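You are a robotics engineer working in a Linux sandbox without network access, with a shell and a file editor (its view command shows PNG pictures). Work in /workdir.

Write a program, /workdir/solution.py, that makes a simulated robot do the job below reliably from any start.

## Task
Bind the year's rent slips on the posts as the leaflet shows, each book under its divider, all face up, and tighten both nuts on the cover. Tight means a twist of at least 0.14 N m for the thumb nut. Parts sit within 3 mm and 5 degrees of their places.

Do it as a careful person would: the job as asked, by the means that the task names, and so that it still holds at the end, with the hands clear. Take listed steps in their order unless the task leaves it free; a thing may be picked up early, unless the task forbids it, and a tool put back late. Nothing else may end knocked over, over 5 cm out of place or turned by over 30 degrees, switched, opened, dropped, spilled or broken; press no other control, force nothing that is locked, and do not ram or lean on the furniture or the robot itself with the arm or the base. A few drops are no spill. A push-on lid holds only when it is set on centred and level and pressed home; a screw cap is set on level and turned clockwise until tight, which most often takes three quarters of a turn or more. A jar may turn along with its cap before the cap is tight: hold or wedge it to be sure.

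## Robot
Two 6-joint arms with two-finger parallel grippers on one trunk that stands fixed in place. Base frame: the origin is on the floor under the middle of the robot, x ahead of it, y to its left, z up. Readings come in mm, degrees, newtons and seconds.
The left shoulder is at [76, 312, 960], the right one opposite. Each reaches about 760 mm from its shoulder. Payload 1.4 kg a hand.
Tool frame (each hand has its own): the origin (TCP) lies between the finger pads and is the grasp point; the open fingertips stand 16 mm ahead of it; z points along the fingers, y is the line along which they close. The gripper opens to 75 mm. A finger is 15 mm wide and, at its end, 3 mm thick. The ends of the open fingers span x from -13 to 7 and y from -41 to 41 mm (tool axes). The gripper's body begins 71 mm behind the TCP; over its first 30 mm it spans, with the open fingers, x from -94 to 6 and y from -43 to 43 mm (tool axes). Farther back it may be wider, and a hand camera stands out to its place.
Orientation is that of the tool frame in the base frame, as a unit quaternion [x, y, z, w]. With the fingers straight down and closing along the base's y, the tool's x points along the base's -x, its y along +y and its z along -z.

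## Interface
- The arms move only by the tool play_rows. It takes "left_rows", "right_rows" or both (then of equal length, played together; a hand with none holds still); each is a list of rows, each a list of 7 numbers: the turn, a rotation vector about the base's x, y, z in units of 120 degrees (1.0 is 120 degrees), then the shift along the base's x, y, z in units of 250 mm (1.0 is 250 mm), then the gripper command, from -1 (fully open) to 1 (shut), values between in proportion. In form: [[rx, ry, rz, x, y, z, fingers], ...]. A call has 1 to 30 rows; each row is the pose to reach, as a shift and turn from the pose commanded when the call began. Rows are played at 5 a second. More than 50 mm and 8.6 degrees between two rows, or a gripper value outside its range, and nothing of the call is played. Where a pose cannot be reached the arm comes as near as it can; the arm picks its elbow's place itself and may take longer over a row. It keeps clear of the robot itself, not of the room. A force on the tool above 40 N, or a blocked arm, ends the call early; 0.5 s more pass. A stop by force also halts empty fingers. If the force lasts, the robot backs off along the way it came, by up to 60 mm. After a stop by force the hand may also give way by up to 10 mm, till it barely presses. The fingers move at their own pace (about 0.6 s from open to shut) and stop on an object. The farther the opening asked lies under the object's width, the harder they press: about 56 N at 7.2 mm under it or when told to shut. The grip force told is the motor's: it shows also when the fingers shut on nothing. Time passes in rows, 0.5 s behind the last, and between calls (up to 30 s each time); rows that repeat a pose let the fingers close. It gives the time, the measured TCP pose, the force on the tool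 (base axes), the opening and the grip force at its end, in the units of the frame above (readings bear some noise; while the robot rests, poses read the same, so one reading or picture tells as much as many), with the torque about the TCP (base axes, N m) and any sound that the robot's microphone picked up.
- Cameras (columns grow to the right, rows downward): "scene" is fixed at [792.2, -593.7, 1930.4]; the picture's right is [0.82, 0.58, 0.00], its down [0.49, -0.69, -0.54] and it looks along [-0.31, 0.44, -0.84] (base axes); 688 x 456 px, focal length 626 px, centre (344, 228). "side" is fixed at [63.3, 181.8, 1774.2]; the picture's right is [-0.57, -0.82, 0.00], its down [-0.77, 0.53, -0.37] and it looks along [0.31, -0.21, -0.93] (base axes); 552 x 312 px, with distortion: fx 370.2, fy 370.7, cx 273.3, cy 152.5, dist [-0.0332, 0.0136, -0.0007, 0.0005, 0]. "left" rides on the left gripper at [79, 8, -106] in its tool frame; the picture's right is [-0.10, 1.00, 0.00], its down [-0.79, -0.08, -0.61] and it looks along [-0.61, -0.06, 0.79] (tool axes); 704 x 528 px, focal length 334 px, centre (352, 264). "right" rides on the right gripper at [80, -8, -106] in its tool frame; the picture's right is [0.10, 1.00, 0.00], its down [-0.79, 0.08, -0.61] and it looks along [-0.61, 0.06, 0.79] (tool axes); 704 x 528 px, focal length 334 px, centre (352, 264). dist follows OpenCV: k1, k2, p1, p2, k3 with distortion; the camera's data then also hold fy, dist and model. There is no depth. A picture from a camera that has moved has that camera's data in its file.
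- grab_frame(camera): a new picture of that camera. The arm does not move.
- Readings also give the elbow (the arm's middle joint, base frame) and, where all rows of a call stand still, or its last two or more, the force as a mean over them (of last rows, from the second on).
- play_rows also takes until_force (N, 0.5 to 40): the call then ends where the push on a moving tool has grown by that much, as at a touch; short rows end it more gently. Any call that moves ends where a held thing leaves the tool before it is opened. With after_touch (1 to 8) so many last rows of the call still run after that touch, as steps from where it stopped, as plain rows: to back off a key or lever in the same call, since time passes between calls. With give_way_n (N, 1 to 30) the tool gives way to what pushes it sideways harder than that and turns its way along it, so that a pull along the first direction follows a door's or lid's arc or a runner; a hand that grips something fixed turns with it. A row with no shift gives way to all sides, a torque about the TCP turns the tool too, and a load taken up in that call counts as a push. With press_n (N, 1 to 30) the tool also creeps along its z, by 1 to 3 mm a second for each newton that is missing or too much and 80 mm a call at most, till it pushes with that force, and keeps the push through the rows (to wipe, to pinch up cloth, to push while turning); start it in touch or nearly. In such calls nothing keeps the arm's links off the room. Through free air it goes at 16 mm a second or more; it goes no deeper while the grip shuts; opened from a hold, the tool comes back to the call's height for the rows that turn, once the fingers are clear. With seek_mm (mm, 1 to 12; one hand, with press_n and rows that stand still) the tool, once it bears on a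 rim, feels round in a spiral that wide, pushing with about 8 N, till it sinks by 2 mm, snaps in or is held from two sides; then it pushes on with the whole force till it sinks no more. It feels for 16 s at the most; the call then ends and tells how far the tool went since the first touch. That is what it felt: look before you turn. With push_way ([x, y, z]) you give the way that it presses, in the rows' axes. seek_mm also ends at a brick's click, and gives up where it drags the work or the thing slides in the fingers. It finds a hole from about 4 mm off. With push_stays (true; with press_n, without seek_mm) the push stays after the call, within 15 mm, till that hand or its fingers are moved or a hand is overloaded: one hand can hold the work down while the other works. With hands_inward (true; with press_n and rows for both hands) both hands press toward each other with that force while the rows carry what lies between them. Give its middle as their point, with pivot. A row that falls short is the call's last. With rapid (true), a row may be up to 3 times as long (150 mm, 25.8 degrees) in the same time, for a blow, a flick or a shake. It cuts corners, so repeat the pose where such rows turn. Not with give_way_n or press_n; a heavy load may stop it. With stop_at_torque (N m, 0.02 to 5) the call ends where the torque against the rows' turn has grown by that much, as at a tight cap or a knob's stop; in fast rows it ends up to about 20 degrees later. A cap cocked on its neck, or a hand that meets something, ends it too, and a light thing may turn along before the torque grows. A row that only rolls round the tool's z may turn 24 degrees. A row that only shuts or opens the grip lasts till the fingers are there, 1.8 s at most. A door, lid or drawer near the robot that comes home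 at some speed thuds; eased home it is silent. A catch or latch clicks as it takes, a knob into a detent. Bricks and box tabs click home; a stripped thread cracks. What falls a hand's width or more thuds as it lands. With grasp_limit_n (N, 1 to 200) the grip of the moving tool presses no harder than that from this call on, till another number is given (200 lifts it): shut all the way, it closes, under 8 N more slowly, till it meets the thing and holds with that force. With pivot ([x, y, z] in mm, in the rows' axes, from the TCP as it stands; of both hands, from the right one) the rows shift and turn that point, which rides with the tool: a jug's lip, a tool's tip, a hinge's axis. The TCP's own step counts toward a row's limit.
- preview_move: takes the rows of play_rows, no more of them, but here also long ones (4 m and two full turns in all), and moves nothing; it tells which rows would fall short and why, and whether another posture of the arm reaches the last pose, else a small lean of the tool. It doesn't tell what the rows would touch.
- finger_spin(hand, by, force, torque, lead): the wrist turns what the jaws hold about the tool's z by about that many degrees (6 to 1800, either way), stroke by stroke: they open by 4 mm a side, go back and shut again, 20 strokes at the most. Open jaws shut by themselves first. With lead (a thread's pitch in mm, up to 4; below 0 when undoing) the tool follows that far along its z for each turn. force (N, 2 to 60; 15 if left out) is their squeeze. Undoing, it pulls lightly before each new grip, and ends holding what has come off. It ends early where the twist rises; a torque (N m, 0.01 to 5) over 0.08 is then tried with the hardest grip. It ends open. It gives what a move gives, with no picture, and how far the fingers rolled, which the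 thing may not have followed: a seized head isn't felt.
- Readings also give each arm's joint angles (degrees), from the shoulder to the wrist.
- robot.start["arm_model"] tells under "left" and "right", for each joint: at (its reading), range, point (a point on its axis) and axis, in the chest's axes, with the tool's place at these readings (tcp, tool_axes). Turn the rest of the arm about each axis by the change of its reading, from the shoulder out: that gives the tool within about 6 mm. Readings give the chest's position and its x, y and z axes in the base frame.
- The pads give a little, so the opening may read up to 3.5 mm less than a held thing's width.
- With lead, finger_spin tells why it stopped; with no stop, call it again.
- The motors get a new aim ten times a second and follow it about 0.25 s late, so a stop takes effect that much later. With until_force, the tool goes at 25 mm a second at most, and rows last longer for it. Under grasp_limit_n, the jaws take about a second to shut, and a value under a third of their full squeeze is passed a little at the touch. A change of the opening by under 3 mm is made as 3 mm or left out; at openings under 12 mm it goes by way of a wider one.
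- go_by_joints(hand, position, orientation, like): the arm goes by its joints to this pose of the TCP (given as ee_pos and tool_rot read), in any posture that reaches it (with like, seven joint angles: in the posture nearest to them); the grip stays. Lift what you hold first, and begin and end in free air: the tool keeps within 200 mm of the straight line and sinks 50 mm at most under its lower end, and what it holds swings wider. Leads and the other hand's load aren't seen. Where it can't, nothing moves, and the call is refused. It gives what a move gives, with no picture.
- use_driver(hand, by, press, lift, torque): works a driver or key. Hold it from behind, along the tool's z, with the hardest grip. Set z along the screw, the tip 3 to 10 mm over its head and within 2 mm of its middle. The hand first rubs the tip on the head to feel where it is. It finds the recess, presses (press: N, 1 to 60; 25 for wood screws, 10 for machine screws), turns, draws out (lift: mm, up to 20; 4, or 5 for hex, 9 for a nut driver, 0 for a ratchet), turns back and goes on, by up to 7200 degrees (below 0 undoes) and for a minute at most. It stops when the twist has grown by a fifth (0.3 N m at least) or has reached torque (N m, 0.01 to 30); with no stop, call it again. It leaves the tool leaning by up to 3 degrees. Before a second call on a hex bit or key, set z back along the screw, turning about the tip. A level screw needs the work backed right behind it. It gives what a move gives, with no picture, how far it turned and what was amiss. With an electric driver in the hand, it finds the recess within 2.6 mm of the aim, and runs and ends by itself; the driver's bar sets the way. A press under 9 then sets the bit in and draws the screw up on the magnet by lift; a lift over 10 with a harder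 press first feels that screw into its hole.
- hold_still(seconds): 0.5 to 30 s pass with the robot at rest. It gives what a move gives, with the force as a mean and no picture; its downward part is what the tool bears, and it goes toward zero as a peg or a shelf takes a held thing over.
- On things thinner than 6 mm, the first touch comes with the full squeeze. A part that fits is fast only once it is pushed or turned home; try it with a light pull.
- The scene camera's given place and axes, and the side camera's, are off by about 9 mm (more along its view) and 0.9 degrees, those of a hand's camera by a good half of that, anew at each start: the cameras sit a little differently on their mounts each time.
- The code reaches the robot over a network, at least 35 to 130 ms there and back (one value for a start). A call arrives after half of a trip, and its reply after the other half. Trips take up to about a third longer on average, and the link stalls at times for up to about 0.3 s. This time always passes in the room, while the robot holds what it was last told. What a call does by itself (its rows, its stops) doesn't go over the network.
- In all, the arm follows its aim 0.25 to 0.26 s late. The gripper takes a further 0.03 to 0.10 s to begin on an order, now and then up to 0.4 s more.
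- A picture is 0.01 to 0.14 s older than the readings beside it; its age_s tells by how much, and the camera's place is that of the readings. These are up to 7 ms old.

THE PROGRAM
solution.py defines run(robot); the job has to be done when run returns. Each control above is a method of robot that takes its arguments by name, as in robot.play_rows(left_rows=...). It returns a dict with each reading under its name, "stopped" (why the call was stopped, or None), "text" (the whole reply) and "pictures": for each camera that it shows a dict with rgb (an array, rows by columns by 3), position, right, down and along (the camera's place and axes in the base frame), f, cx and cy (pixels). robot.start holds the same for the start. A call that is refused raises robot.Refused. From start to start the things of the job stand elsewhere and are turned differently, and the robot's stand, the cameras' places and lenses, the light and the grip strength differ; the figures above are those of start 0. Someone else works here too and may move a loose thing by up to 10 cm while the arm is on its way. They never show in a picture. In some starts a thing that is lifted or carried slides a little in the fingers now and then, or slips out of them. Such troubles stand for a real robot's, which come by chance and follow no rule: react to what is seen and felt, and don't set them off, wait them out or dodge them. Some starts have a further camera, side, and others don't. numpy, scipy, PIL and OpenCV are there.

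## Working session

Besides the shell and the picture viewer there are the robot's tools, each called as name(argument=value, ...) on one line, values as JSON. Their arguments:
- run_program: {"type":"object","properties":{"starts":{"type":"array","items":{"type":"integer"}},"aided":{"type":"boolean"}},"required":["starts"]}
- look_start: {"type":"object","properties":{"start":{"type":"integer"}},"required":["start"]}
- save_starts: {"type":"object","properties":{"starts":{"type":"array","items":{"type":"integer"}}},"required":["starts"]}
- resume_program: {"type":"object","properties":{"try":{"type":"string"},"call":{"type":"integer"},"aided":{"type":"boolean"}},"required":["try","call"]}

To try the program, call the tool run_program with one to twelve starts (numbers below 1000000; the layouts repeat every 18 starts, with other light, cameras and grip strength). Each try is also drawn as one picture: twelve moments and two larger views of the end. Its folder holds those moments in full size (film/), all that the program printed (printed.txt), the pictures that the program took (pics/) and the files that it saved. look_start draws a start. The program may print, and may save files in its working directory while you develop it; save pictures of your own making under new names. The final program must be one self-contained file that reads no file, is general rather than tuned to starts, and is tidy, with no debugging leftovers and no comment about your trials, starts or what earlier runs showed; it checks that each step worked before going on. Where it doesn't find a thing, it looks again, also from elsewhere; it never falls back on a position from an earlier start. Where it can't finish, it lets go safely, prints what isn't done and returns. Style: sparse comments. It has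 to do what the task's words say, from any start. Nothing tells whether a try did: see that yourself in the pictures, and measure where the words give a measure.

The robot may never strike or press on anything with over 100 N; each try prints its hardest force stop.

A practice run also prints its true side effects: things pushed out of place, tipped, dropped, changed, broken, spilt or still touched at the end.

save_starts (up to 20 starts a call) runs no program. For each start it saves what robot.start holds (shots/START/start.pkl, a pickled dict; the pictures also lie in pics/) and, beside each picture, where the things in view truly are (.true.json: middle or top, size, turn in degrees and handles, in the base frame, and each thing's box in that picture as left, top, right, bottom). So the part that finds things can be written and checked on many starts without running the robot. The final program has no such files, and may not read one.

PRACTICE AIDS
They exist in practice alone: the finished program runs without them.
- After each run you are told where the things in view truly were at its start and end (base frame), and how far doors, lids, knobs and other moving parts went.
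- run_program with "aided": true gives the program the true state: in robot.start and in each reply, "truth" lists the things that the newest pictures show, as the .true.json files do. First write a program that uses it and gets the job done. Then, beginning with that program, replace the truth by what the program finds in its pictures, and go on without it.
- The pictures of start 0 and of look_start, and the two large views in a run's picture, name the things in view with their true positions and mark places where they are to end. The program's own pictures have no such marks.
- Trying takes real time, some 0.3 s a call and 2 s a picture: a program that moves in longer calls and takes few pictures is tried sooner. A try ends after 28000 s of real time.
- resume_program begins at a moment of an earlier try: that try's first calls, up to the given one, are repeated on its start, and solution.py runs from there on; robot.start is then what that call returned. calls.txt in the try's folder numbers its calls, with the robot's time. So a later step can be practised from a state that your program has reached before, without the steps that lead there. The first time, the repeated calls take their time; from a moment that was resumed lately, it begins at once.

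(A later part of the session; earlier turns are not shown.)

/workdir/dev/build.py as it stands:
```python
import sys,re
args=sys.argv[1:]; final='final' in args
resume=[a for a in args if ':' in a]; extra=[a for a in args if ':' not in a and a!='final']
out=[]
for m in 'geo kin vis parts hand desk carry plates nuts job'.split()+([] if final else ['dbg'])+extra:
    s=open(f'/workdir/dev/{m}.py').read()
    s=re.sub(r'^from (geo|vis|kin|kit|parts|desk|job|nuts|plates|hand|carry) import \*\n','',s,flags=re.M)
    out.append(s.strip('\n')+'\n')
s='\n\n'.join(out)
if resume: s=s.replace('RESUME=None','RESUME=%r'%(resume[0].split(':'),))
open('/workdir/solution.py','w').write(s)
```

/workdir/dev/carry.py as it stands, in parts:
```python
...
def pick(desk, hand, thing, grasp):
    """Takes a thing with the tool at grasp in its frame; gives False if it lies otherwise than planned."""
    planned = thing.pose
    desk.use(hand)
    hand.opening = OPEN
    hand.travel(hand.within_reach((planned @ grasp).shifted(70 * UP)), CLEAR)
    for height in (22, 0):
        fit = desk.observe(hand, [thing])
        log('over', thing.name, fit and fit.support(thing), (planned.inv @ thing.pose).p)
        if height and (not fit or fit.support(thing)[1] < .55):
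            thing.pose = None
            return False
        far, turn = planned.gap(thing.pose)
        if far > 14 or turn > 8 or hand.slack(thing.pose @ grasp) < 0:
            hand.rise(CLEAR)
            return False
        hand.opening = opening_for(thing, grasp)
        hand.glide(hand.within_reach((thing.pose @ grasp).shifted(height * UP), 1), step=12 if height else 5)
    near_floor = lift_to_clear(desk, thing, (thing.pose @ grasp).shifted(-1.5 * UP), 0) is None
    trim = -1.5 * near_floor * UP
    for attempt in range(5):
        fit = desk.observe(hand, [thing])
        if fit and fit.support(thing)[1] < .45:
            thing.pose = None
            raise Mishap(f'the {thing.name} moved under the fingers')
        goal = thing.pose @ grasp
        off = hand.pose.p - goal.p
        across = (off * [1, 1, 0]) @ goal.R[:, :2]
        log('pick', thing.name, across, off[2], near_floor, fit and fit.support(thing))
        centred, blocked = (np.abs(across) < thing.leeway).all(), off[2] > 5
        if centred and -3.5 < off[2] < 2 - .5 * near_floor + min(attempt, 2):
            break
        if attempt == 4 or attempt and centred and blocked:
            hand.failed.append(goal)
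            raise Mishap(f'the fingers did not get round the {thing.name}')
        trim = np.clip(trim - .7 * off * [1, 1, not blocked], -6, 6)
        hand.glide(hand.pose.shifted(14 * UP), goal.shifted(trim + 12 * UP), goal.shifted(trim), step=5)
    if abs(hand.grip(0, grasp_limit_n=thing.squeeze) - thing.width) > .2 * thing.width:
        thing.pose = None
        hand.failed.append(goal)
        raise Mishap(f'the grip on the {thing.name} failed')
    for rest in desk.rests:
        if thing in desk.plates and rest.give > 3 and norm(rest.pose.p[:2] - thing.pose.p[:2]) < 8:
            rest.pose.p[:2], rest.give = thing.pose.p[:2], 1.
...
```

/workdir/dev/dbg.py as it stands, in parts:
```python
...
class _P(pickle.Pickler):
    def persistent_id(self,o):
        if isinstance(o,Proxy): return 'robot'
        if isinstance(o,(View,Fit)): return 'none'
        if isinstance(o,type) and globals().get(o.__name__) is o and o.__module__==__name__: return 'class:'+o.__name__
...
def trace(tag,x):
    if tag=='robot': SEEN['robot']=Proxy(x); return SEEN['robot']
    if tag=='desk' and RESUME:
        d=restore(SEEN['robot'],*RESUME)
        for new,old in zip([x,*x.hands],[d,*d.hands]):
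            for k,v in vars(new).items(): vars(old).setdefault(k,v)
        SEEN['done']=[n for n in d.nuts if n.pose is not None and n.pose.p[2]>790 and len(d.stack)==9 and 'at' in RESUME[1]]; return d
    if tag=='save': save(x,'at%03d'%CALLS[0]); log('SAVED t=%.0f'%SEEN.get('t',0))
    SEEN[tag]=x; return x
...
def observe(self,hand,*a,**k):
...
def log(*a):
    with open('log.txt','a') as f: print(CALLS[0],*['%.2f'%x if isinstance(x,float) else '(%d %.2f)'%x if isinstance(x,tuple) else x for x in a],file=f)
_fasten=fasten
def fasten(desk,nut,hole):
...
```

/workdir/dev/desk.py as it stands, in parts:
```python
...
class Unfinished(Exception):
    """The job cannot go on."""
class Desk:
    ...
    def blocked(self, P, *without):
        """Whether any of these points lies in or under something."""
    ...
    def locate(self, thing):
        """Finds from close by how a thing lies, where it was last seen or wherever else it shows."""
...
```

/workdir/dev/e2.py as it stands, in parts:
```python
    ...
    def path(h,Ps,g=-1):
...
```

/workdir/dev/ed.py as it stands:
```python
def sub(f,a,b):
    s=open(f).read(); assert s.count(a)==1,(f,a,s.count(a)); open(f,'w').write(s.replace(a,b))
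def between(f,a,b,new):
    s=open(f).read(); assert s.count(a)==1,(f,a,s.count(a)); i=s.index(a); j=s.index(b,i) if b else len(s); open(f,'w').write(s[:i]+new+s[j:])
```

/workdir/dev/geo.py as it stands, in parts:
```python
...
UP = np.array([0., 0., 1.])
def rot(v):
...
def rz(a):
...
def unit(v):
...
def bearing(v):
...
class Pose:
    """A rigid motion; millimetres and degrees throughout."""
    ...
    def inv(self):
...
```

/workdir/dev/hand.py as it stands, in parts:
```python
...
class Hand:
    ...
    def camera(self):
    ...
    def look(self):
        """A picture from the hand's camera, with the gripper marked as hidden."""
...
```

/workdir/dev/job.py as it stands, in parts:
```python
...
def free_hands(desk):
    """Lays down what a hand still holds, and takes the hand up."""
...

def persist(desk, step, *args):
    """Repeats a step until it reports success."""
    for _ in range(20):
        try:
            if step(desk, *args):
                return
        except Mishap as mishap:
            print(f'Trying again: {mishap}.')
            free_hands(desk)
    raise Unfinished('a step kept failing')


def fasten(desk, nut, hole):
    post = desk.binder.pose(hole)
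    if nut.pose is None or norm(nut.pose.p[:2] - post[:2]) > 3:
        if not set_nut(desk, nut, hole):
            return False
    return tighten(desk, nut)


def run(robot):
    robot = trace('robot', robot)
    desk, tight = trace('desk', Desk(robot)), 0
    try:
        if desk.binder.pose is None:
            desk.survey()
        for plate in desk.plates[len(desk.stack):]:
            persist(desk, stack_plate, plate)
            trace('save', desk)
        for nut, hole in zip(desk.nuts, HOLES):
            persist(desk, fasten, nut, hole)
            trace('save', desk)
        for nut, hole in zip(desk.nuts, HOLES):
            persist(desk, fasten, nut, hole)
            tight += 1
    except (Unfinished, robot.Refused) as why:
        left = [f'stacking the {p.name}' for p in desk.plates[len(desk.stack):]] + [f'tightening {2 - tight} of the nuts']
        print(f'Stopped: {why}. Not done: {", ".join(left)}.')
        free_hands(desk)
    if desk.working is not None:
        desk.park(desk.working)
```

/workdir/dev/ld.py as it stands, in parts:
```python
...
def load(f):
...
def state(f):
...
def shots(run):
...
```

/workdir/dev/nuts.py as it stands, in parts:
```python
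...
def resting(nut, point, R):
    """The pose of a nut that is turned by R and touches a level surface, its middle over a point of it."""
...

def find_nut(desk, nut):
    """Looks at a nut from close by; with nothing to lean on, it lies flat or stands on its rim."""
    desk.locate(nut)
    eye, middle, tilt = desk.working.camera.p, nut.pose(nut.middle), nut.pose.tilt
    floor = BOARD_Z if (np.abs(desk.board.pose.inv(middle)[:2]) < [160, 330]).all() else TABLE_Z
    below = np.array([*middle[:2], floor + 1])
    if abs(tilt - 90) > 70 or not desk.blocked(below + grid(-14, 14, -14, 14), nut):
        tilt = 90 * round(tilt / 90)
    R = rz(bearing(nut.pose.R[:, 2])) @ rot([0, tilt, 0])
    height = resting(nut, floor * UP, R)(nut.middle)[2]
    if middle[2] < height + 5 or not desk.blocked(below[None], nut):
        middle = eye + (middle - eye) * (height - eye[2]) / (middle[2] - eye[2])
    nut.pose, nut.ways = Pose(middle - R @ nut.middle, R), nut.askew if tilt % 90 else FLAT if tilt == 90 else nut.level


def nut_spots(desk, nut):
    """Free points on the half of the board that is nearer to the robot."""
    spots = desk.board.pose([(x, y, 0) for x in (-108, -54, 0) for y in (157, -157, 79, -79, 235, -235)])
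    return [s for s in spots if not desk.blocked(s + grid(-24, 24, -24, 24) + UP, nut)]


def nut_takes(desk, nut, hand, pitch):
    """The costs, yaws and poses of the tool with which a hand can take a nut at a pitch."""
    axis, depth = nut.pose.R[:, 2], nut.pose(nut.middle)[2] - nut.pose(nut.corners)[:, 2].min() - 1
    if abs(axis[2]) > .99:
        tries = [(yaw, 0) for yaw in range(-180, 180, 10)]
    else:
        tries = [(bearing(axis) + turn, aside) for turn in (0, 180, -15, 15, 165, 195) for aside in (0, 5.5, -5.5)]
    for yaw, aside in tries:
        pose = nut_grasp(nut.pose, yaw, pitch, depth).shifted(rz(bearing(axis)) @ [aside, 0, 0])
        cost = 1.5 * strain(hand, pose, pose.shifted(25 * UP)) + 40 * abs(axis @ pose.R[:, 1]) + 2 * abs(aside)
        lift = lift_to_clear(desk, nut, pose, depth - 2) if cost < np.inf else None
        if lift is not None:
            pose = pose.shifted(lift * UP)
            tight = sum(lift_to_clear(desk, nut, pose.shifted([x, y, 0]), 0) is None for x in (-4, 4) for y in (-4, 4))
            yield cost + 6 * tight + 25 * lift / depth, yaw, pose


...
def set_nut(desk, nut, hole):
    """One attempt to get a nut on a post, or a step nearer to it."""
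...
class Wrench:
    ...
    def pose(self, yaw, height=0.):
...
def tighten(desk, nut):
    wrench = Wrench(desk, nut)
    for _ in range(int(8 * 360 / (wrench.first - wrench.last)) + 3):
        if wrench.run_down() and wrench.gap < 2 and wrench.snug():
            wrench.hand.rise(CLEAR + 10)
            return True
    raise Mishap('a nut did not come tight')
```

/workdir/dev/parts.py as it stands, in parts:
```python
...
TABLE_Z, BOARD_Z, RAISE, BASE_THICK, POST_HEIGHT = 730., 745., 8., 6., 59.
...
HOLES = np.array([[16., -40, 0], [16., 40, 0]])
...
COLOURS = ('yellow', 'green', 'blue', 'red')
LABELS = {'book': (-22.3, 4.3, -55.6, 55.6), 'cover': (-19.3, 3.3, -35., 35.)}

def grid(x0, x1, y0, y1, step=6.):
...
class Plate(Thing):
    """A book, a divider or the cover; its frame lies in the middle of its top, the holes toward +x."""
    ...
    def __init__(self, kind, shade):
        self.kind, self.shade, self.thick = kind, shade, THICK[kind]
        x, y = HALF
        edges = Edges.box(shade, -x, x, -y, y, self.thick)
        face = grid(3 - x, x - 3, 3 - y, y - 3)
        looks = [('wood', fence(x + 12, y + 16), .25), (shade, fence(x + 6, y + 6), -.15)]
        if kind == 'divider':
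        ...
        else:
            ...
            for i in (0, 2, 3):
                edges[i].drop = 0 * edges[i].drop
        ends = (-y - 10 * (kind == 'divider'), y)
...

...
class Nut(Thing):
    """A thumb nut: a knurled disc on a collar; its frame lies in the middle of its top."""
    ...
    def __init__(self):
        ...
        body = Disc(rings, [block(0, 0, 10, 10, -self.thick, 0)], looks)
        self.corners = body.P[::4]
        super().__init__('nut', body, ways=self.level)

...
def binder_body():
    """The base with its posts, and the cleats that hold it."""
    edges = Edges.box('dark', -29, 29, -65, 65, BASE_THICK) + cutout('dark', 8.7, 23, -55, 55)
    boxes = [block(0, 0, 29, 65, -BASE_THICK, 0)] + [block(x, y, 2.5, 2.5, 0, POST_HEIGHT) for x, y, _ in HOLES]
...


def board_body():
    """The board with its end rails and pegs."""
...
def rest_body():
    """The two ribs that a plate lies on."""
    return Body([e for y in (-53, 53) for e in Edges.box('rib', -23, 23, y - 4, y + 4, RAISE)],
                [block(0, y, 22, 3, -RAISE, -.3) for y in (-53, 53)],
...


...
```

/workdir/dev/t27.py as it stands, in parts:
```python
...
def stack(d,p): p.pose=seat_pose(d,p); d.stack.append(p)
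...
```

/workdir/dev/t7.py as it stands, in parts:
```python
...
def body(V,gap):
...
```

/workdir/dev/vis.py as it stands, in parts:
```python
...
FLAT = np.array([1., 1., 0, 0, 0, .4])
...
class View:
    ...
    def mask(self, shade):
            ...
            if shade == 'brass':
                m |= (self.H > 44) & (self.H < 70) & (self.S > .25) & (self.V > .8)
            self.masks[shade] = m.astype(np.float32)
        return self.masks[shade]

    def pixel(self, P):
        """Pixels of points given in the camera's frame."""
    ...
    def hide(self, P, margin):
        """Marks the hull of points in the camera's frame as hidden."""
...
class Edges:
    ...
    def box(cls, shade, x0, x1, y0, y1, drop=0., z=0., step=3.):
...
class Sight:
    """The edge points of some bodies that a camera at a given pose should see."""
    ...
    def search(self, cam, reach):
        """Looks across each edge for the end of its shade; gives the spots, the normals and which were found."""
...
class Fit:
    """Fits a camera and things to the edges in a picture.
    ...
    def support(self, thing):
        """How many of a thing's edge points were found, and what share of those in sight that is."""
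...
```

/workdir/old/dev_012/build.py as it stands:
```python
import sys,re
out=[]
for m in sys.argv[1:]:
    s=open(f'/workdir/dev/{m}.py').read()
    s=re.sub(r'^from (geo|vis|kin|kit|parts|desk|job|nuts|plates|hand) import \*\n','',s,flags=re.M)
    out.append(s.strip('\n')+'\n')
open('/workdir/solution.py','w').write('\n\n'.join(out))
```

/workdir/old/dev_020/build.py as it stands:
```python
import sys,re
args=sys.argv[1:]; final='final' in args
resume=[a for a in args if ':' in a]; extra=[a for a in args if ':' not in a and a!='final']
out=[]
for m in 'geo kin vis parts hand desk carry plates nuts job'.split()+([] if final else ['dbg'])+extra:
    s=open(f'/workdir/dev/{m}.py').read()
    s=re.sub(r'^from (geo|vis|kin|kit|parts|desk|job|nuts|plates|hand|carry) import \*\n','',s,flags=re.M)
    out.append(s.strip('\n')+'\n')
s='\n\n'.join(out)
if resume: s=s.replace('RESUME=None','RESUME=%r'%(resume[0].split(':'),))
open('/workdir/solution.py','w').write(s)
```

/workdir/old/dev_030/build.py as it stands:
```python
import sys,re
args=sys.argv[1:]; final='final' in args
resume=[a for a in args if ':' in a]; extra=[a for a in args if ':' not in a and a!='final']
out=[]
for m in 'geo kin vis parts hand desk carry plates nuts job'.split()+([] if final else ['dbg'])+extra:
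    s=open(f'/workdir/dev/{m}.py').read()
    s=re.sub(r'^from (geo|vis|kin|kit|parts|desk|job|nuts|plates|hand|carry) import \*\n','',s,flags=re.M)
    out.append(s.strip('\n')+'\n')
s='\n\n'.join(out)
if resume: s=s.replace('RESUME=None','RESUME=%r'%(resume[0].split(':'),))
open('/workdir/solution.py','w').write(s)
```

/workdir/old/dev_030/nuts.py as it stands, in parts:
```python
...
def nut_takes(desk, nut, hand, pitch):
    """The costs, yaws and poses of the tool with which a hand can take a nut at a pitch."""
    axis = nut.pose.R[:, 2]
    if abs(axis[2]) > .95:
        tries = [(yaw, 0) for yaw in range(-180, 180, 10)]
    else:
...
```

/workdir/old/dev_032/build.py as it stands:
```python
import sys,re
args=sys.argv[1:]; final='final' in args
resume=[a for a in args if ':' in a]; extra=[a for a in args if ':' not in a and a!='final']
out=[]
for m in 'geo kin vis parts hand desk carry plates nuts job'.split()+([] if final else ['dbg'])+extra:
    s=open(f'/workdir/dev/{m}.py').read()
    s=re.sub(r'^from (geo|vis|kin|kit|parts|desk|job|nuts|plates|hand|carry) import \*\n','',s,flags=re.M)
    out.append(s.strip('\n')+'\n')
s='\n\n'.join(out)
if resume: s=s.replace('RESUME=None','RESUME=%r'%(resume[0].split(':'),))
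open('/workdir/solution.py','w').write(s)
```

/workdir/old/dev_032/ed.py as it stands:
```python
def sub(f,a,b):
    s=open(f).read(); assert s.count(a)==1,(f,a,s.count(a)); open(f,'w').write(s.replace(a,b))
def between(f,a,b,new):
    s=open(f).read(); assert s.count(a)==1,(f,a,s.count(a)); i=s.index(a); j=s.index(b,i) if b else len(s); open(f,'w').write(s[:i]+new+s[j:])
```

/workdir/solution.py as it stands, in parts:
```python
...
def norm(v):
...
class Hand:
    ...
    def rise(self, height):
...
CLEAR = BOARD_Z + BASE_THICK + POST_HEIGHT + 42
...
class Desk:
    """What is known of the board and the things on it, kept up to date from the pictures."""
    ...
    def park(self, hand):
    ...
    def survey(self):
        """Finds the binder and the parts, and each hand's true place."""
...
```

```bash
cd /workdir && python3 - <<'E'
import sys; sys.path.insert(0,'dev')
from ed import *
sub('dev/parts.py',"edges[i].drop = 0 * edges[i].drop","edges[i].drop = np.full(len(edges[i].P), .7)")
sub('dev/vis.py',"""                m |= (self.H > 44) & (self.H < 70) & (self.S > .25) & (self.V > .8)
""","""                glint = (self.H > 44) & (self.S > .25) & (self.V > .8)
                dull = (self.H > 40) & (self.S > .33) & (self.V < .42)
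                m |= (glint | dull) & (self.H < 70)
""")
E
python3 dev/build.py; cat > dev/t35.py <<'E'
from ld import *
import collections
acc=collections.defaultdict(list)
def fresh(t,d):
    if t is d.binder: return binder_body()
    if t is d.board: return board_body()
    if t in d.rests: return rest_body()
    if t in d.plates: return Plate(t.kind,t.shade).body
    return t.body
shares=[]
for run in sys.argv[1:]:
  for s,p in shots(run)[3::2]:
    d=state(s); h=d.working
    if h is None or len(d.stack)==9: continue
    class R:
        def grab_frame(self,camera): return {'pictures':{camera:load(p)}}
    for t in d.things+[h.load]*(h.load is not None): t.body=fresh(t,d)
    h.robot=R(); v=h.look()
    if h.load: v.hide((h.mount.inv@h.held)(h.load.corners),4)
    marks=[t for t in d.marks if t not in d.nuts]
    f=Fit(v,h.camera,marks,[t.ways*(t is not d.binder)*.7 for t in marks],(3,3,3,.5,.5,.5),d.stack[:-1],(7,3,2))
    if f.count<300: continue
    shares.append(f.share)
    sg=Sight(v,f.cam,[t.body for t in marks],[f.poses[t] for t in marks],d.stack[:-1]); spot,n,found=sg.search(f.cam,3)
    Q=f.cam.inv(sg.P); m=-((v.pixel(Q)-spot)*n).sum(1); mm=m*Q[:,2]/v.f[0]
    for i,t in enumerate(marks):
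        k=(sg.owner==i)&found&(Q[:,2]<260)
        L=f.poses[t].inv(sg.P[k]); N=sg.N[k]@f.poses[t].R; si=(unit(f.cam.p-sg.P[k])*sg.N[k]).sum(1)
        for l,nn,x,a in zip(L,N,mm[k],si):
            ax=int(abs(nn[1])>.5)
            key=(getattr(t,'kind',t.name),'xy'[ax],round(abs(l[ax]),1) if ax or t.name in('rest',) or abs(l[0])>28 else round(l[ax],1), 'front' if a>.25 else 'back' if a<-.25 else 'top')
            acc[key].append(x)
print(np.mean(shares))
rows=collections.defaultdict(dict)
for k,v in acc.items():
    if len(v)>25: rows[k[:3]][k[3]]='%5.2f(%4d)'%(np.median(v),len(v))
for k in sorted(rows): print('%-8s %s %6.1f'%k,*[rows[k].get(x,' '*11) for x in('back','top','front')])
E
cd dev && time python3 t35.py 032_start8 032_start17
```

```text
0.8968058851365239
binder   x  -11.9              0.17( 139)            
binder   x    8.7              0.11( 420)            
binder   x   11.9              0.12( 184)            
binder   x   23.0             -0.05( 420)            
binder   x   29.0  0.11(  95)  0.01( 921) -0.07( 167)
binder   x   41.3  0.11( 249)  0.09( 590)  0.03(  70)
binder   y   35.1 -0.33( 182)  0.08(  42) -0.56( 108)
binder   y   54.9  0.02(  51)  0.04(  50) -0.13( 344)
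binder   y   55.0 -0.15(  67)                        
binder   y   65.0             -0.13( 135) -0.41( 462)
binder   y   77.3              0.12( 219)  0.06( 256)
board    x  160.0  0.01(3626)  0.01( 283)            
book     x  -27.0 -0.15(1396)  0.03( 653) -0.04( 209)
book     x  -22.3 -0.01( 193)  0.07( 611) -0.06(1188)
book     x    4.3 -0.00(1490)  0.09( 638) -0.02( 211)
book     x   27.0 -0.04( 218)  0.05( 750) -0.08(1636)
book     y   55.6 -0.31( 486) -0.45( 108) -0.44( 412)
book     y   63.0 -0.02( 940) -0.01( 341) -0.02(1138)
cover    x  -27.0              0.02( 181) -0.06(1736)
cover    x  -19.3  0.05(1152)  0.21(  73)            
cover    x    3.3              0.06(  73)  0.04(1125)
cover    x   27.0 -0.05(1752) -0.00( 105)            
cover    y   35.0 -0.09( 132) -0.15( 205) -0.01( 298)
cover    y   63.0  0.02( 835)  0.07( 206)  0.00( 325)
divider  x  -27.0 -0.03( 413)  0.01( 759) -0.00( 231)
divider  x   27.0 -0.01( 125)  0.01( 828) -0.04( 356)
divider  y   63.0  0.01( 393)  0.00( 214) -0.00( 563)
divider  y   73.0  0.00( 100)              0.05(  42)
rest     x   23.0 -0.30( 186)             -0.25( 206)
rest     y   49.0 -0.54( 640) -0.05( 230) -0.23( 634)
rest     y   57.0 -0.38( 580) -0.02( 157) -0.16( 725)
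real	0m11.526s
user	0m21.356s
sys	0m0.288s
```

```bash
cd /workdir && python3 - <<'E'
import sys; sys.path.insert(0,'dev')
from ed import *
sub('dev/parts.py',"(-22.3, 4.3, -55.6, 55.6)","(-22.3, 4.3, -56., 56.)")
sub('dev/parts.py',"Edges.box('dark', -29, 29, -65, 65, BASE_THICK)","Edges.box('dark', -29, 29, -65, 65, BASE_THICK - .6)")
sub('dev/parts.py',"y - 4, y + 4, RAISE)]","y - 4, y + 4, RAISE - 1.1, -.75)]")
E
python3 dev/build.py; cd dev && time python3 t35.py 032_start8 032_start17 | egrep -v 'divider|cover'
```

```text
0.9165657225028877
binder   x  -11.9              0.16( 139)            
binder   x    8.7              0.11( 421)            
binder   x   11.9              0.12( 184)            
binder   x   23.0             -0.05( 421)            
binder   x   29.0  0.11(  95)  0.01( 918) -0.01( 207)
binder   x   41.3  0.10( 241)  0.09( 590) -0.04(  84)
binder   y   35.1 -0.32( 182)  0.07(  46) -0.60( 112)
binder   y   54.9 -0.01(  55)  0.03(  54) -0.15( 344)
binder   y   55.0 -0.21(  68)                        
binder   y   65.0             -0.09( 112) -0.10( 504)
binder   y   77.3              0.12( 219)  0.08( 255)
board    x  160.0  0.00(3667)  0.01( 284)            
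book     x  -27.0 -0.15(1395)  0.04( 653) -0.04( 229)
book     x  -22.3 -0.00( 209)  0.07( 611) -0.06(1194)
book     x    4.3 -0.00(1490)  0.10( 638) -0.02( 224)
book     x   27.0 -0.05( 232)  0.05( 750) -0.09(1635)
book     y   56.0 -0.05( 496) -0.04( 109) -0.15( 419)
book     y   63.0 -0.03( 953)  0.00( 341)  0.00(1157)
rest     x   23.0 -0.02( 189)  0.02(  35) -0.04( 213)
rest     y   49.0 -0.02( 683) -0.01( 230) -0.02( 648)
rest     y   57.0  0.02( 582)  0.05( 133) -0.00( 775)
real	0m10.761s
user	0m20.729s
sys	0m0.175s
```

```bash
cd /workdir && python3 - <<'E'
import sys; sys.path.insert(0,'dev')
from ed import *
sub('dev/carry.py',"""        if height and (not fit or fit.support(thing)[1] < .55):
            thing.pose = None
""","""        if height and (not fit or fit.support(thing)[1] < .55):
            hand.failed.append(planned @ grasp)
            thing.pose = None
""")
sub('dev/carry.py',"""    for attempt in range(5):
        fit = desk.observe(hand, [thing])
""","""    for attempt in range(5):
        lag = hand.pose.p - (thing.pose @ grasp).p
        fit = desk.observe(hand, [thing])
""")
sub('dev/carry.py',"(np.abs(across) < thing.leeway).all()","(np.abs(across) < thing.leeway + .4 * attempt).all()")
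sub('dev/carry.py',"trim - .7 * off * [1, 1, not blocked]","trim - .7 * lag * [1, 1, not blocked]")
between('dev/nuts.py','def find_nut','def nut_spots','''def settled(desk, nut, tilt):
    """Where on its line of sight a nut lies if it is tilted like that."""
    eye, middle = desk.working.camera.p, nut.pose(nut.middle)
    floor = BOARD_Z if (np.abs(desk.board.pose.inv(middle)[:2]) < [160, 330]).all() else TABLE_Z
    R = rz(bearing(nut.pose.R[:, 2])) @ rot([0, tilt, 0])
    height = resting(nut, floor * UP, R)(nut.middle)[2]
    if middle[2] < height + 5 or not desk.blocked(np.array([[*middle[:2], floor + 1]]), nut):
        middle = eye + (middle - eye) * (height - eye[2]) / (middle[2] - eye[2])
    return Pose(middle - R @ nut.middle, R)


def find_nut(desk, nut):
    """Looks at a nut from close by; with nothing to lean on, it lies flat or stands on its rim."""
    desk.locate(nut)
    tilt = nut.pose.tilt
    corners = settled(desk, nut, tilt)(nut.corners)
    around = grid(-14, 14, -14, 14) + [*corners[:, :2].mean(0), corners[:, 2].min() + 3]
    if abs(tilt - 90) > 80 or not desk.blocked(around, nut):
        tilt = 90 * round(tilt / 90)
    nut.pose, nut.ways = settled(desk, nut, tilt), FLAT if tilt % 180 else nut.level


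''')
sub('dev/nuts.py',"""    axis, depth = nut.pose.R[:, 2], nut.pose(nut.middle)[2] - nut.pose(nut.corners)[:, 2].min() - 1
""","""    axis = nut.pose.R[:, 2]
    depth = 9.8 - 3.3 * abs(axis[2])
""")
E
python3 dev/build.py 032_start17:at333; grep -n "^33[0-9]\|^37[0-9]" runs/032_start17/calls.txt | cut -c1-120 | head; tail -3 runs/032_start17/calls.txt | cut -c1-150; tail -2 runs/032_start17/log.txt
```

```text
330:330 534.6 s play_rows
331:331 536.0 s play_rows
332:332 537.8 s play_rows
333:333 539.5 s play_rows
334:334 542.3 s play_rows
335:335 543.1 s go_by_joints
336:336 543.3 s grab_frame
337:337 545.1 s play_rows
338:338 546.7 s play_rows
339:339 546.8 s grab_frame
587 968.4 s play_rows
588 970.0 s play_rows
589 974.1 s play_rows
585 turn 74.93 20.30 [-0.09, 0.0, 0.42] [2.5, -2.4, -0.1]
586 turn 70.75 20.50 [-0.03, -0.02, 0.41] [5.1, -4.0, 1.3]
```

```bash
cd /workdir && python3 - <<'E'
import sys; sys.path.insert(0,'dev')
from ed import *
sub('dev/nuts.py',"depth = 9.8 - 3.3 * abs(axis[2])","depth = np.interp(axis[2], (-1, 0, 1), (3.5, 9.8, 6.5))")
sub('dev/dbg.py',"        SEEN['done']=","""        for new,old in zip([x.binder,x.board,*x.plates,*x.nuts],[d.binder,d.board,*d.plates,*d.nuts]): old.body=new.body
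        for r in d.rests: r.body=rest_body()
        SEEN['done']=""")
E
cat > dev/e14.py <<'E'
class Descent:
    def __init__(self,*a): raise Unfinished('enough')
E
python3 dev/build.py 032_start17:at333 e14
```

```text
(no output)
```

resume_program(try="032_start17", call=333)

```text
start 17: the program ran to its end; ended at 617 s after 46 calls; force stops 0; side effects: none; picture: runs/033_start17/film.png
truly, at the start (base frame, mm): yellow slip book middle [537.0, 275.0, 757.0], turned -88.0 degrees; yellow divider middle [321.0, -200.0, 754.0], turned -91.0 degrees; green slip book middle [321.0, 119.0, 757.0], turned -92.0 degrees; green divider middle [537.0, -200.0, 754.0], turned -88.0 degrees; blue slip book middle [321.0, -39.0, 757.0], turned -89.0 degrees; blue divider middle [429.0, 270.0, 754.0], turned -92.0 degrees; red slip book middle [429.0, -195.0, 757.0], turned -91.0 degrees; red divider middle [321.0, 270.0, 754.0], turned -89.0 degrees; binder cover middle [541.0, 110.0, 755.0], turned -90.0 degrees; thumb nut middle [259.0, -97.0, 740.0], turned -154.0 degrees; thumb nut middle [541.0, -97.0, 751.0], turned -56.0 degrees; post binder middle [437.0, 40.0, 777.0], turned -90.0 degrees; binder work board middle [429.0, 40.0, 741.0], turned -90.0 degrees
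truly, at the end (base frame, mm): yellow slip book middle [437.0, 40.0, 755.0], turned -91.0 degrees; yellow divider middle [437.0, 34.0, 760.0], turned -90.0 degrees; green slip book middle [437.0, 40.0, 766.0], turned -91.0 degrees; green divider middle [437.0, 34.0, 771.0], turned -91.0 degrees; blue slip book middle [437.0, 40.0, 777.0], turned -91.0 degrees; blue divider middle [437.0, 34.0, 782.0], turned -91.0 degrees; red slip book middle [437.0, 39.0, 788.0], turned -91.0 degrees; red divider middle [436.0, 35.0, 793.0], turned -90.0 degrees; binder cover middle [437.0, 40.0, 797.0], turned -90.0 degrees; thumb nut middle [374.0, 197.0, 751.0], turned 23.0 degrees; thumb nut middle [453.0, 0.0, 806.0], turned -81.0 degrees
Stopped: enough. Not done: tightening 2 of the nuts.
```

```bash
cd /workdir && cut -c1-170 runs/033_start17/log.txt | head -50; python3 dev/build.py 032_start8:at459 e14
```

```text
333 SAVED t=0
334 AIM [ 1.   1.9  0.1 -1.1  0.4  1.3]
336   see n=338 sh=0.82 err=[-0.9  0.5 -0.7  0.2 -0.2  0.1] 
336 inspect nut 35.449245 [-180.6 -139.4    1.6][  3.4 -98.2 -21.3] 97.50
336 shift 133.70 left [255.6 -99.9 749.6][178.9   5.4 -15.7] [ 318.2  116.8  745. ] 89.77
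338 AIM [ 0.6  0.3  0.3 -0.7 -0.2  1.3]
340   see n=137 sh=0.69 err=[ 1.8 -1.2  0.5  1.2  0.2 -0.5] 
340 over nut (15 0.35) [ 0.  0.  0.]
341   see n=107 sh=0.68 err=[ 0.2 -1.5  0.5  0.9 -1.1 -0.3] 
341 locate nut 0.66 [ 267. -101.  757.]
343   see n=142 sh=0.70 err=[ 2.7 -3.7  2.2  1.1  1.2 -0.1] 
343 inspect nut 61.06154 [-183.1 -139.2   -5.7][ -6.  -48.1   1.2] 48.45
343 shift 83.47 left [ 255.9 -101.6  751.1][175.8  14.3 -27.8] [ 371.1  195.5  745. ] 18.99
345   see n=127 sh=0.79 err=[ 0.2 -0.5 -0.9 -0.3 -0.2  0.3] 
345 over nut (22 0.65) [-0.9 -2.2 -1. ]
347   see n=131 sh=0.83 err=[ 1.5 -0.5 -0.5  0.5  0.  -0.3] 
347 over nut (23 0.77) [ 0.  -2.9  0. ]
349   see n=123 sh=0.87 err=[ 2.2  0.1 -2.3  0.3 -0.   0.2] 
349 pick nut [-1.2 -1.7] -1.91 False (30 0.97)
352   see n=149 sh=0.78 err=[ 3.4 -1.1  1.6  0.1 -0.2 -0.1] held 1.00 [-0.9 -0.1  5.3][   9.4 -115.6   -6.1]
355   see n=76 sh=0.79 err=[-1.3 -0.7 -1.8  0.   0.3 -0.7] held 0.90 [-0.9 -0.   5.2][   9.4 -115.7   -6.3]
357   see n=18 sh=0.67 err=[-1.3 -0.7 -1.8  0.   0.3 -0.7] FAIL held 0.95 [-1.1 -0.   5.5][   9.3 -116.2   -6.5]
362   see n=575 sh=0.94 err=[ 0.7 -1.8  0.5 -0.2 -0.6 -0.1] 
362 inspect nut 70.0 [-62.3 156.4   4.5][ 0.2 -0.7  5.7] 0.72
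362 nut 10.55 left [ 3.  -3.1  6.6][-159.    67.8   20.9]
364   see n=679 sh=0.92 err=[-1.1 -1.1  0.4 -0.1 -0.2 -0.2] 
364 over nut (70 1.00) [ 0.2  0.3  0. ]
366   see n=482 sh=0.88 err=[-0.2 -0.4 -0.3 -0.2 -0.1 -0. ] 
366 over nut (69 0.99) [ 0.2  0.2  0. ]
368   see n=387 sh=0.92 err=[ 0.7  1.1  0.  -0.1 -0.1  0. ] 
368 pick nut [ 1.5 -0.6] -0.87 True (69 0.99)
371   see n=450 sh=0.89 err=[-0.1  0.5 -0.8 -0.1 -0.1  0.1] held 1.00 [-4.4 -0.   7.6][158.8 -67.9 -21.4]
373   see n=487 sh=0.95 err=[-0.2 -0.9  0.2 -0.1 -0.2 -0.1] held 1.00 [-4.7 -0.1  8. ][158.7 -67.9 -21.8]
375   see n=350 sh=0.94 err=[ 0.4  0.1  0.1 -0.2 -0.1  0. ] held 1.00 [-4.6 -0.   7.9][158.9 -68.  -21.3]
```

resume_program(try="032_start8", call=459)

```text
start 8: the program ran to its end; ended at 745 s after 41 calls; force stops 0; side effects: none; picture: runs/034_start8/film.png
truly, at the start (base frame, mm): yellow slip book middle [587.0, 175.0, 757.0], turned -88.0 degrees; yellow divider middle [371.0, -300.0, 754.0], turned -91.0 degrees; green slip book middle [371.0, 19.0, 757.0], turned -92.0 degrees; green divider middle [587.0, -300.0, 754.0], turned -88.0 degrees; blue slip book middle [371.0, -139.0, 757.0], turned -89.0 degrees; blue divider middle [479.0, 170.0, 754.0], turned -92.0 degrees; red slip book middle [479.0, -295.0, 757.0], turned -91.0 degrees; red divider middle [371.0, 170.0, 754.0], turned -89.0 degrees; binder cover middle [591.0, 10.0, 755.0], turned -90.0 degrees; thumb nut middle [309.0, 20.0, 739.0], turned -29.0 degrees; thumb nut middle [435.0, -193.0, 751.0], turned -53.0 degrees; post binder middle [487.0, -60.0, 777.0], turned -90.0 degrees; binder work board middle [479.0, -60.0, 741.0], turned -90.0 degrees
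truly, at the end (base frame, mm): yellow slip book middle [488.0, -60.0, 755.0], turned -90.0 degrees; yellow divider middle [487.0, -65.0, 760.0], turned -90.0 degrees; green slip book middle [487.0, -60.0, 766.0], turned -90.0 degrees; green divider middle [487.0, -65.0, 771.0], turned -90.0 degrees; blue slip book middle [488.0, -60.0, 777.0], turned -90.0 degrees; blue divider middle [487.0, -66.0, 782.0], turned -90.0 degrees; red slip book middle [487.0, -60.0, 788.0], turned -90.0 degrees; red divider middle [487.0, -65.0, 793.0], turned -90.0 degrees; binder cover middle [487.0, -60.0, 797.0], turned -90.0 degrees; thumb nut middle [367.0, -140.0, 751.0], turned -23.0 degrees; thumb nut middle [503.0, -101.0, 806.0], turned -64.0 degrees
Stopped: enough. Not done: tightening 2 of the nuts.
```

```bash
cd /workdir && cut -c1-170 runs/034_start8/log.txt | head -60
```

```text
459 SAVED t=0
461   see n=182 sh=0.91 err=[-0.2  1.9 -3.5 -0.1  0.2 -0.2] 
461 inspect nut 64.22222 [-183.4   82.6  -12.8][  4.5 -39.9 -10.8] 40.10
461 shift 31.95 right [ 316.9   13.3  750.5][ -2.9 170.    0.3] [ 391.5 -145.9  745. ] 24.10
463   see n=549 sh=0.92 err=[-1.3  0.1 -1.8 -0.5 -0.4  0.2] 
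463 over nut (42 0.60) [ 0.6  1.2  0.5]
465   see n=313 sh=0.91 err=[-0.9  0.4 -1.5 -0.5 -0.2  0. ] 
465 over nut (57 0.84) [ 0.3  0.8  0.3]
467   see n=213 sh=0.87 err=[-1.6  1.  -1.  -0.6  0.1 -0.1] 
467 pick nut [ 3.9 -1.4] -1.40 False (53 0.76)
469   see n=221 sh=0.86 err=[-1.7  1.1 -0.7 -0.6  0.1 -0.1] 
469 pick nut [ 0.6 -0.1] -0.46 False (55 0.79)
472   see n=449 sh=0.89 err=[-0.6 -0.2 -1.8 -0.5 -0.4  0.1] held 0.66 [-5.7  0.1  6.1][ 173.4    1.4   47.7]
474   see n=415 sh=0.86 err=[ 1.1  1.3 -0.1  0.  -0.7 -0. ] held 0.66 [-5.9  0.2  6.3][ 173.3    1.4   48.1]
476   see n=305 sh=0.88 err=[ 1.2  1.3 -0.2  0.1 -0.8 -0. ] held 0.90 [-5.6  0.2  6.5][ 173.7    1.3   47. ]
481   see n=536 sh=0.90 err=[-0.1  1.3  0.4  0.  -0.9  0.1] 
481 inspect nut 70.0 [-116.5  -79.4    4.6][ 0.6 -0.5  8.1] 0.79
481 nut 23.07 right [ 4.7 -2.1  6.7][-167.    35.9   37. ]
483   see n=733 sh=0.88 err=[-0.6 -0.3  0.3 -0.  -0.2  0. ] 
483 over nut (70 1.00) [ 0.2  0.4  0. ]
485   see n=363 sh=0.92 err=[-0.3  0.5 -0.2 -0.  -0.4  0.2] 
485 over nut (65 0.96) [ 0.6  0.3  0. ]
487   see n=274 sh=0.88 err=[-0.1  0.5  0.  -0.2 -0.4  0.2] 
487 pick nut [ 3.8  2.4] -0.78 True (63 0.97)
489   see n=279 sh=0.88 err=[ 0.   0.5 -0.4 -0.2 -0.4  0.2] 
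489 pick nut [ 1.6 -0.1] -0.79 True (65 0.98)
492   see n=390 sh=0.92 err=[-0.3  0.2 -0.5 -0.1 -0.2  0.1] held 0.97 [-3.7 -0.   8.1][167.4 -34.8 -37.6]
494   see n=379 sh=0.93 err=[ 0.4 -0.6 -0.3  0.  -0.2 -0. ] held 1.00 [-3.9  0.   8.4][167.  -34.7 -38. ]
496   see n=224 sh=0.93 err=[ 0.4 -0.1 -0.4 -0.1 -0.3  0.1] held 1.00 [-3.8 -0.   8.3][166.8 -34.6 -37.9]
```

```bash
cd /workdir && python3 - <<'E'
import sys; sys.path.insert(0,'dev')
from ed import *
between('dev/job.py','def persist',None,'''def persist(desk, step, *args):
    """Repeats a step until it reports success."""
    for _ in range(20):
        try:
            if step(desk, *args):
                trace('save', desk)
                return
        except (Mishap, desk.robot.Refused) as mishap:
            print(f'Trying again: {mishap}.')
            log('MISHAP', mishap)
            free_hands(desk)
    raise Unfinished('a step kept failing')


def fasten(desk, nut, hole):
    """One attempt to get a nut tight on a post, or a step nearer to it."""
    if nut.pose is None or norm((nut.pose.p - desk.binder.pose(hole))[:2]) > 3:
        if not set_nut(desk, nut, hole):
            return False
    tighten(desk, nut)
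    return True


def run(robot):
    robot = trace('robot', robot)
    desk = Desk(robot)
    desk = trace('desk', desk)
    try:
        desk.survey()
        for plate in desk.plates:
            persist(desk, stack_plate, plate)
        # the second nut presses the stack together, so both are gone over twice
        for nut, hole in 2 * list(zip(desk.nuts, HOLES)):
            persist(desk, fasten, nut, hole)
    except (Unfinished, robot.Refused) as why:
        left = [f'stacking the {plate.name}' for plate in desk.plates if plate not in desk.stack]
        left += [f'tightening the {side} nut' for side, nut in zip(('right', 'left'), desk.nuts) if not nut.tight]
        print(f'Stopped: {why}. Not done: {", ".join(left) or "the last check of the nuts"}.')
        free_hands(desk)
    if desk.working is not None:
        desk.park(desk.working)
''')
sub('dev/nuts.py',"""            wrench.hand.rise(CLEAR + 10)
            return True
""","""            nut.tight = True
            return wrench.hand.rise(CLEAR + 10)
""")
sub('dev/parts.py',"        self.corners = body.P[::4]\n","        self.corners, self.tight = body.P[::4], False\n")
between('dev/dbg.py','_fasten=fasten',None,'''_persist=persist
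def persist(desk,step,thing,*a):
    if thing in desk.stack: return
    if thing in SEEN.get('done',[]): SEEN['done'].remove(thing); return
    return _persist(desk,step,thing,*a)
_survey=Desk.survey
Desk.survey=lambda self: self.binder.pose is None and _survey(self)
Nut.tight=False
''')
sub('dev/build.py',"if resume:","""if final: s=re.sub(r'^ *(\\w+ = )?(log|trace)\\(.*\\n','',s,flags=re.M)
if resume:""")
E
python3 dev/build.py final && python3 -m py_compile solution.py && wc solution.py && grep -n 'log(\|trace(\|pr(' solution.py; awk 'length>120{print FILENAME": "FNR": "length}' solution.py; python3 dev/build.py; cp -r dev old/dev_035
```

```text
solution.py: 140: 121
solution.py: 147: 121
solution.py: 629: 122
solution.py: 938: 133
solution.py: 1028: 128
solution.py: 1241: 123
solution.py: 1255: 128
solution.py: 1284: 124
solution.py: 1356: 123
solution.py: 1436: 125
solution.py: 1437: 130
Sorry: IndentationError: expected an indented block after 'if' statement on line 714 (solution.py, line 715)
```

run_program(starts=[10,11,12,14])

```text
start 10: the program ran to its end; ended at 955 s after 578 calls; force stops 0; side effects: none; picture: runs/035_start10/film.png
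truly, at the start (base frame, mm): yellow slip book middle [587.0, 225.0, 757.0], turned -88.0 degrees; yellow divider middle [371.0, -250.0, 754.0], turned -91.0 degrees; green slip book middle [371.0, 69.0, 757.0], turned -92.0 degrees; green divider middle [587.0, -250.0, 754.0], turned -88.0 degrees; blue slip book middle [371.0, -89.0, 757.0], turned -89.0 degrees; blue divider middle [479.0, 220.0, 754.0], turned -92.0 degrees; red slip book middle [479.0, -245.0, 757.0], turned -91.0 degrees; red divider middle [371.0, 220.0, 754.0], turned -89.0 degrees; binder cover middle [591.0, 60.0, 755.0], turned -90.0 degrees; thumb nut middle [496.0, -141.0, 751.0], turned -160.0 degrees; thumb nut middle [589.0, -100.0, 751.0], turned 28.0 degrees; post binder middle [487.0, -10.0, 777.0], turned -90.0 degrees; binder work board middle [479.0, -10.0, 741.0], turned -90.0 degrees
truly, at the end (base frame, mm): yellow slip book middle [488.0, -10.0, 755.0], turned -91.0 degrees; yellow divider middle [487.0, -16.0, 760.0], turned -90.0 degrees; green slip book middle [487.0, -11.0, 766.0], turned -90.0 degrees; green divider middle [487.0, -16.0, 771.0], turned -90.0 degrees; blue slip book middle [487.0, -10.0, 777.0], turned -90.0 degrees; blue divider middle [487.0, -15.0, 782.0], turned -91.0 degrees; red slip book middle [487.0, -10.0, 788.0], turned -91.0 degrees; red divider middle [488.0, -15.0, 793.0], turned -91.0 degrees; binder cover middle [487.0, -10.0, 797.0], turned -90.0 degrees; thumb nut middle [503.0, 29.0, 806.0], turned 168.0 degrees; thumb nut middle [503.0, -51.0, 806.0], turned 0.0 degrees

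start 11: the program ran to its end; ended at 775 s after 485 calls; force stops 0; side effects: none; picture: runs/035_start11/film.png
truly, at the start (base frame, mm): yellow slip book middle [537.0, 125.0, 757.0], turned -88.0 degrees; yellow divider middle [321.0, -350.0, 754.0], turned -91.0 degrees; green slip book middle [321.0, -31.0, 757.0], turned -92.0 degrees; green divider middle [537.0, -350.0, 754.0], turned -88.0 degrees; blue slip book middle [321.0, -189.0, 757.0], turned -89.0 degrees; blue divider middle [429.0, 120.0, 754.0], turned -92.0 degrees; red slip book middle [429.0, -345.0, 757.0], turned -91.0 degrees; red divider middle [321.0, 120.0, 754.0], turned -89.0 degrees; binder cover middle [541.0, -40.0, 755.0], turned -90.0 degrees; thumb nut middle [552.0, -211.0, 751.0], turned 161.0 degrees; thumb nut middle [458.0, -227.0, 751.0], turned 135.0 degrees; post binder middle [437.0, -110.0, 777.0], turned -90.0 degrees; binder work board middle [429.0, -110.0, 741.0], turned -90.0 degrees
truly, at the end (base frame, mm): yellow slip book middle [437.0, -110.0, 755.0], turned -90.0 degrees; yellow divider middle [437.0, -116.0, 760.0], turned -90.0 degrees; green slip book middle [437.0, -110.0, 766.0], turned -90.0 degrees; green divider middle [437.0, -115.0, 771.0], turned -90.0 degrees; blue slip book middle [437.0, -110.0, 777.0], turned -90.0 degrees; blue divider middle [438.0, -115.0, 782.0], turned -90.0 degrees; red slip book middle [437.0, -111.0, 788.0], turned -90.0 degrees; red divider middle [437.0, -116.0, 793.0], turned -90.0 degrees; binder cover middle [437.0, -110.0, 797.0], turned -90.0 degrees; thumb nut middle [453.0, -150.0, 806.0], turned 149.0 degrees; thumb nut middle [453.0, -70.0, 806.0], turned 111.0 degrees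; post binder middle [437.0, -110.0, 777.0], turned -90.0 degrees; binder work board middle [429.0, -110.0, 741.0], turned -90.0 degrees

start 12: the program ran to its end; ended at 576 s after 456 calls; force stops 0; side effects: none; picture: runs/035_start12/film.png
truly, at the start (base frame, mm): yellow slip book middle [537.0, 75.0, 757.0], turned -88.0 degrees; yellow divider middle [321.0, -400.0, 754.0], turned -91.0 degrees; green slip book middle [321.0, -81.0, 757.0], turned -92.0 degrees; green divider middle [537.0, -400.0, 754.0], turned -88.0 degrees; blue slip book middle [321.0, -239.0, 757.0], turned -89.0 degrees; blue divider middle [429.0, 70.0, 754.0], turned -92.0 degrees; red slip book middle [429.0, -395.0, 757.0], turned -91.0 degrees; red divider middle [321.0, 70.0, 754.0], turned -89.0 degrees; binder cover middle [541.0, -90.0, 755.0], turned -90.0 degrees; thumb nut middle [573.0, -194.0, 751.0], turned 173.0 degrees; thumb nut middle [381.0, -181.0, 751.0], turned -153.0 degrees; post binder middle [437.0, -160.0, 777.0], turned -90.0 degrees; binder work board middle [429.0, -160.0, 741.0], turned -90.0 degrees
truly, at the end (base frame, mm): yellow slip book middle [489.0, -197.0, 756.0], turned -101.0 degrees; yellow divider middle [321.0, -400.0, 754.0], turned -91.0 degrees; green slip book middle [320.0, -80.0, 757.0], turned -92.0 degrees; green divider middle [537.0, -400.0, 754.0], turned -88.0 degrees; blue slip book middle [321.0, -239.0, 757.0], turned -89.0 degrees; blue divider middle [429.0, 70.0, 754.0], turned -92.0 degrees; red slip book middle [429.0, -395.0, 757.0], turned -91.0 degrees; red divider middle [321.0, 70.0, 754.0], turned -89.0 degrees; binder cover middle [540.0, -89.0, 755.0], turned -90.0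 degrees; thumb nut middle [573.0, -194.0, 751.0], turned 173.0 degrees; thumb nut middle [379.0, -182.0, 751.0], turned -155.0 degrees; post binder middle [415.0, -156.0, 781.0], turned -42.0 degrees; binder work board middle [429.0, -160.0, 741.0], turned -90.0 degrees
Stopped: a step kept failing. Not done: stacking the yellow book, stacking the yellow divider, stacking the green book, stacking the green divider, stacking the blue book, stacking the blue divider, stacking the red book, stacking the red divider, stacking the cover, tightening the right nut, tightening the left nut.

start 14: the program ran to its end; ended at 400 s after 259 calls; force stops 0; side effects: none; picture: runs/035_start14/film.png
truly, at the start (base frame, mm): yellow slip book middle [587.0, 275.0, 757.0], turned -88.0 degrees; yellow divider middle [371.0, -200.0, 754.0], turned -91.0 degrees; green slip book middle [371.0, 119.0, 757.0], turned -92.0 degrees; green divider middle [587.0, -200.0, 754.0], turned -88.0 degrees; blue slip book middle [371.0, -39.0, 757.0], turned -89.0 degrees; blue divider middle [479.0, 270.0, 754.0], turned -92.0 degrees; red slip book middle [479.0, -195.0, 757.0], turned -91.0 degrees; red divider middle [371.0, 270.0, 754.0], turned -89.0 degrees; binder cover middle [591.0, 110.0, 755.0], turned -90.0 degrees; thumb nut middle [628.0, 8.0, 751.0], turned -46.0 degrees; thumb nut middle [547.0, -63.0, 751.0], turned -107.0 degrees; post binder middle [487.0, 40.0, 777.0], turned -90.0 degrees; binder work board middle [479.0, 40.0, 741.0], turned -90.0 degrees
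truly, at the end (base frame, mm): yellow slip book middle [487.0, 40.0, 755.0], turned -90.0 degrees; yellow divider middle [487.0, 35.0, 760.0], turned -90.0 degrees; green slip book middle [487.0, 39.0, 766.0], turned -90.0 degrees; green divider middle [487.0, 35.0, 771.0], turned -90.0 degrees; blue slip book middle [487.0, 40.0, 776.0], turned -90.0 degrees; blue divider middle [487.0, 35.0, 782.0], turned -90.0 degrees; red slip book middle [487.0, 40.0, 787.0], turned -90.0 degrees; red divider middle [488.0, 34.0, 797.0], turned -90.0 degrees; binder cover middle [591.0, 110.0, 755.0], turned -90.0 degrees; thumb nut middle [628.0, 8.0, 751.0], turned -46.0 degrees; thumb nut middle [547.0, -63.0, 751.0], turned -107.0 degrees
Stopped: the red divider is out of reach. Not done: stacking the red divider, stacking the cover, tightening the right nut, tightening the left nut.
```

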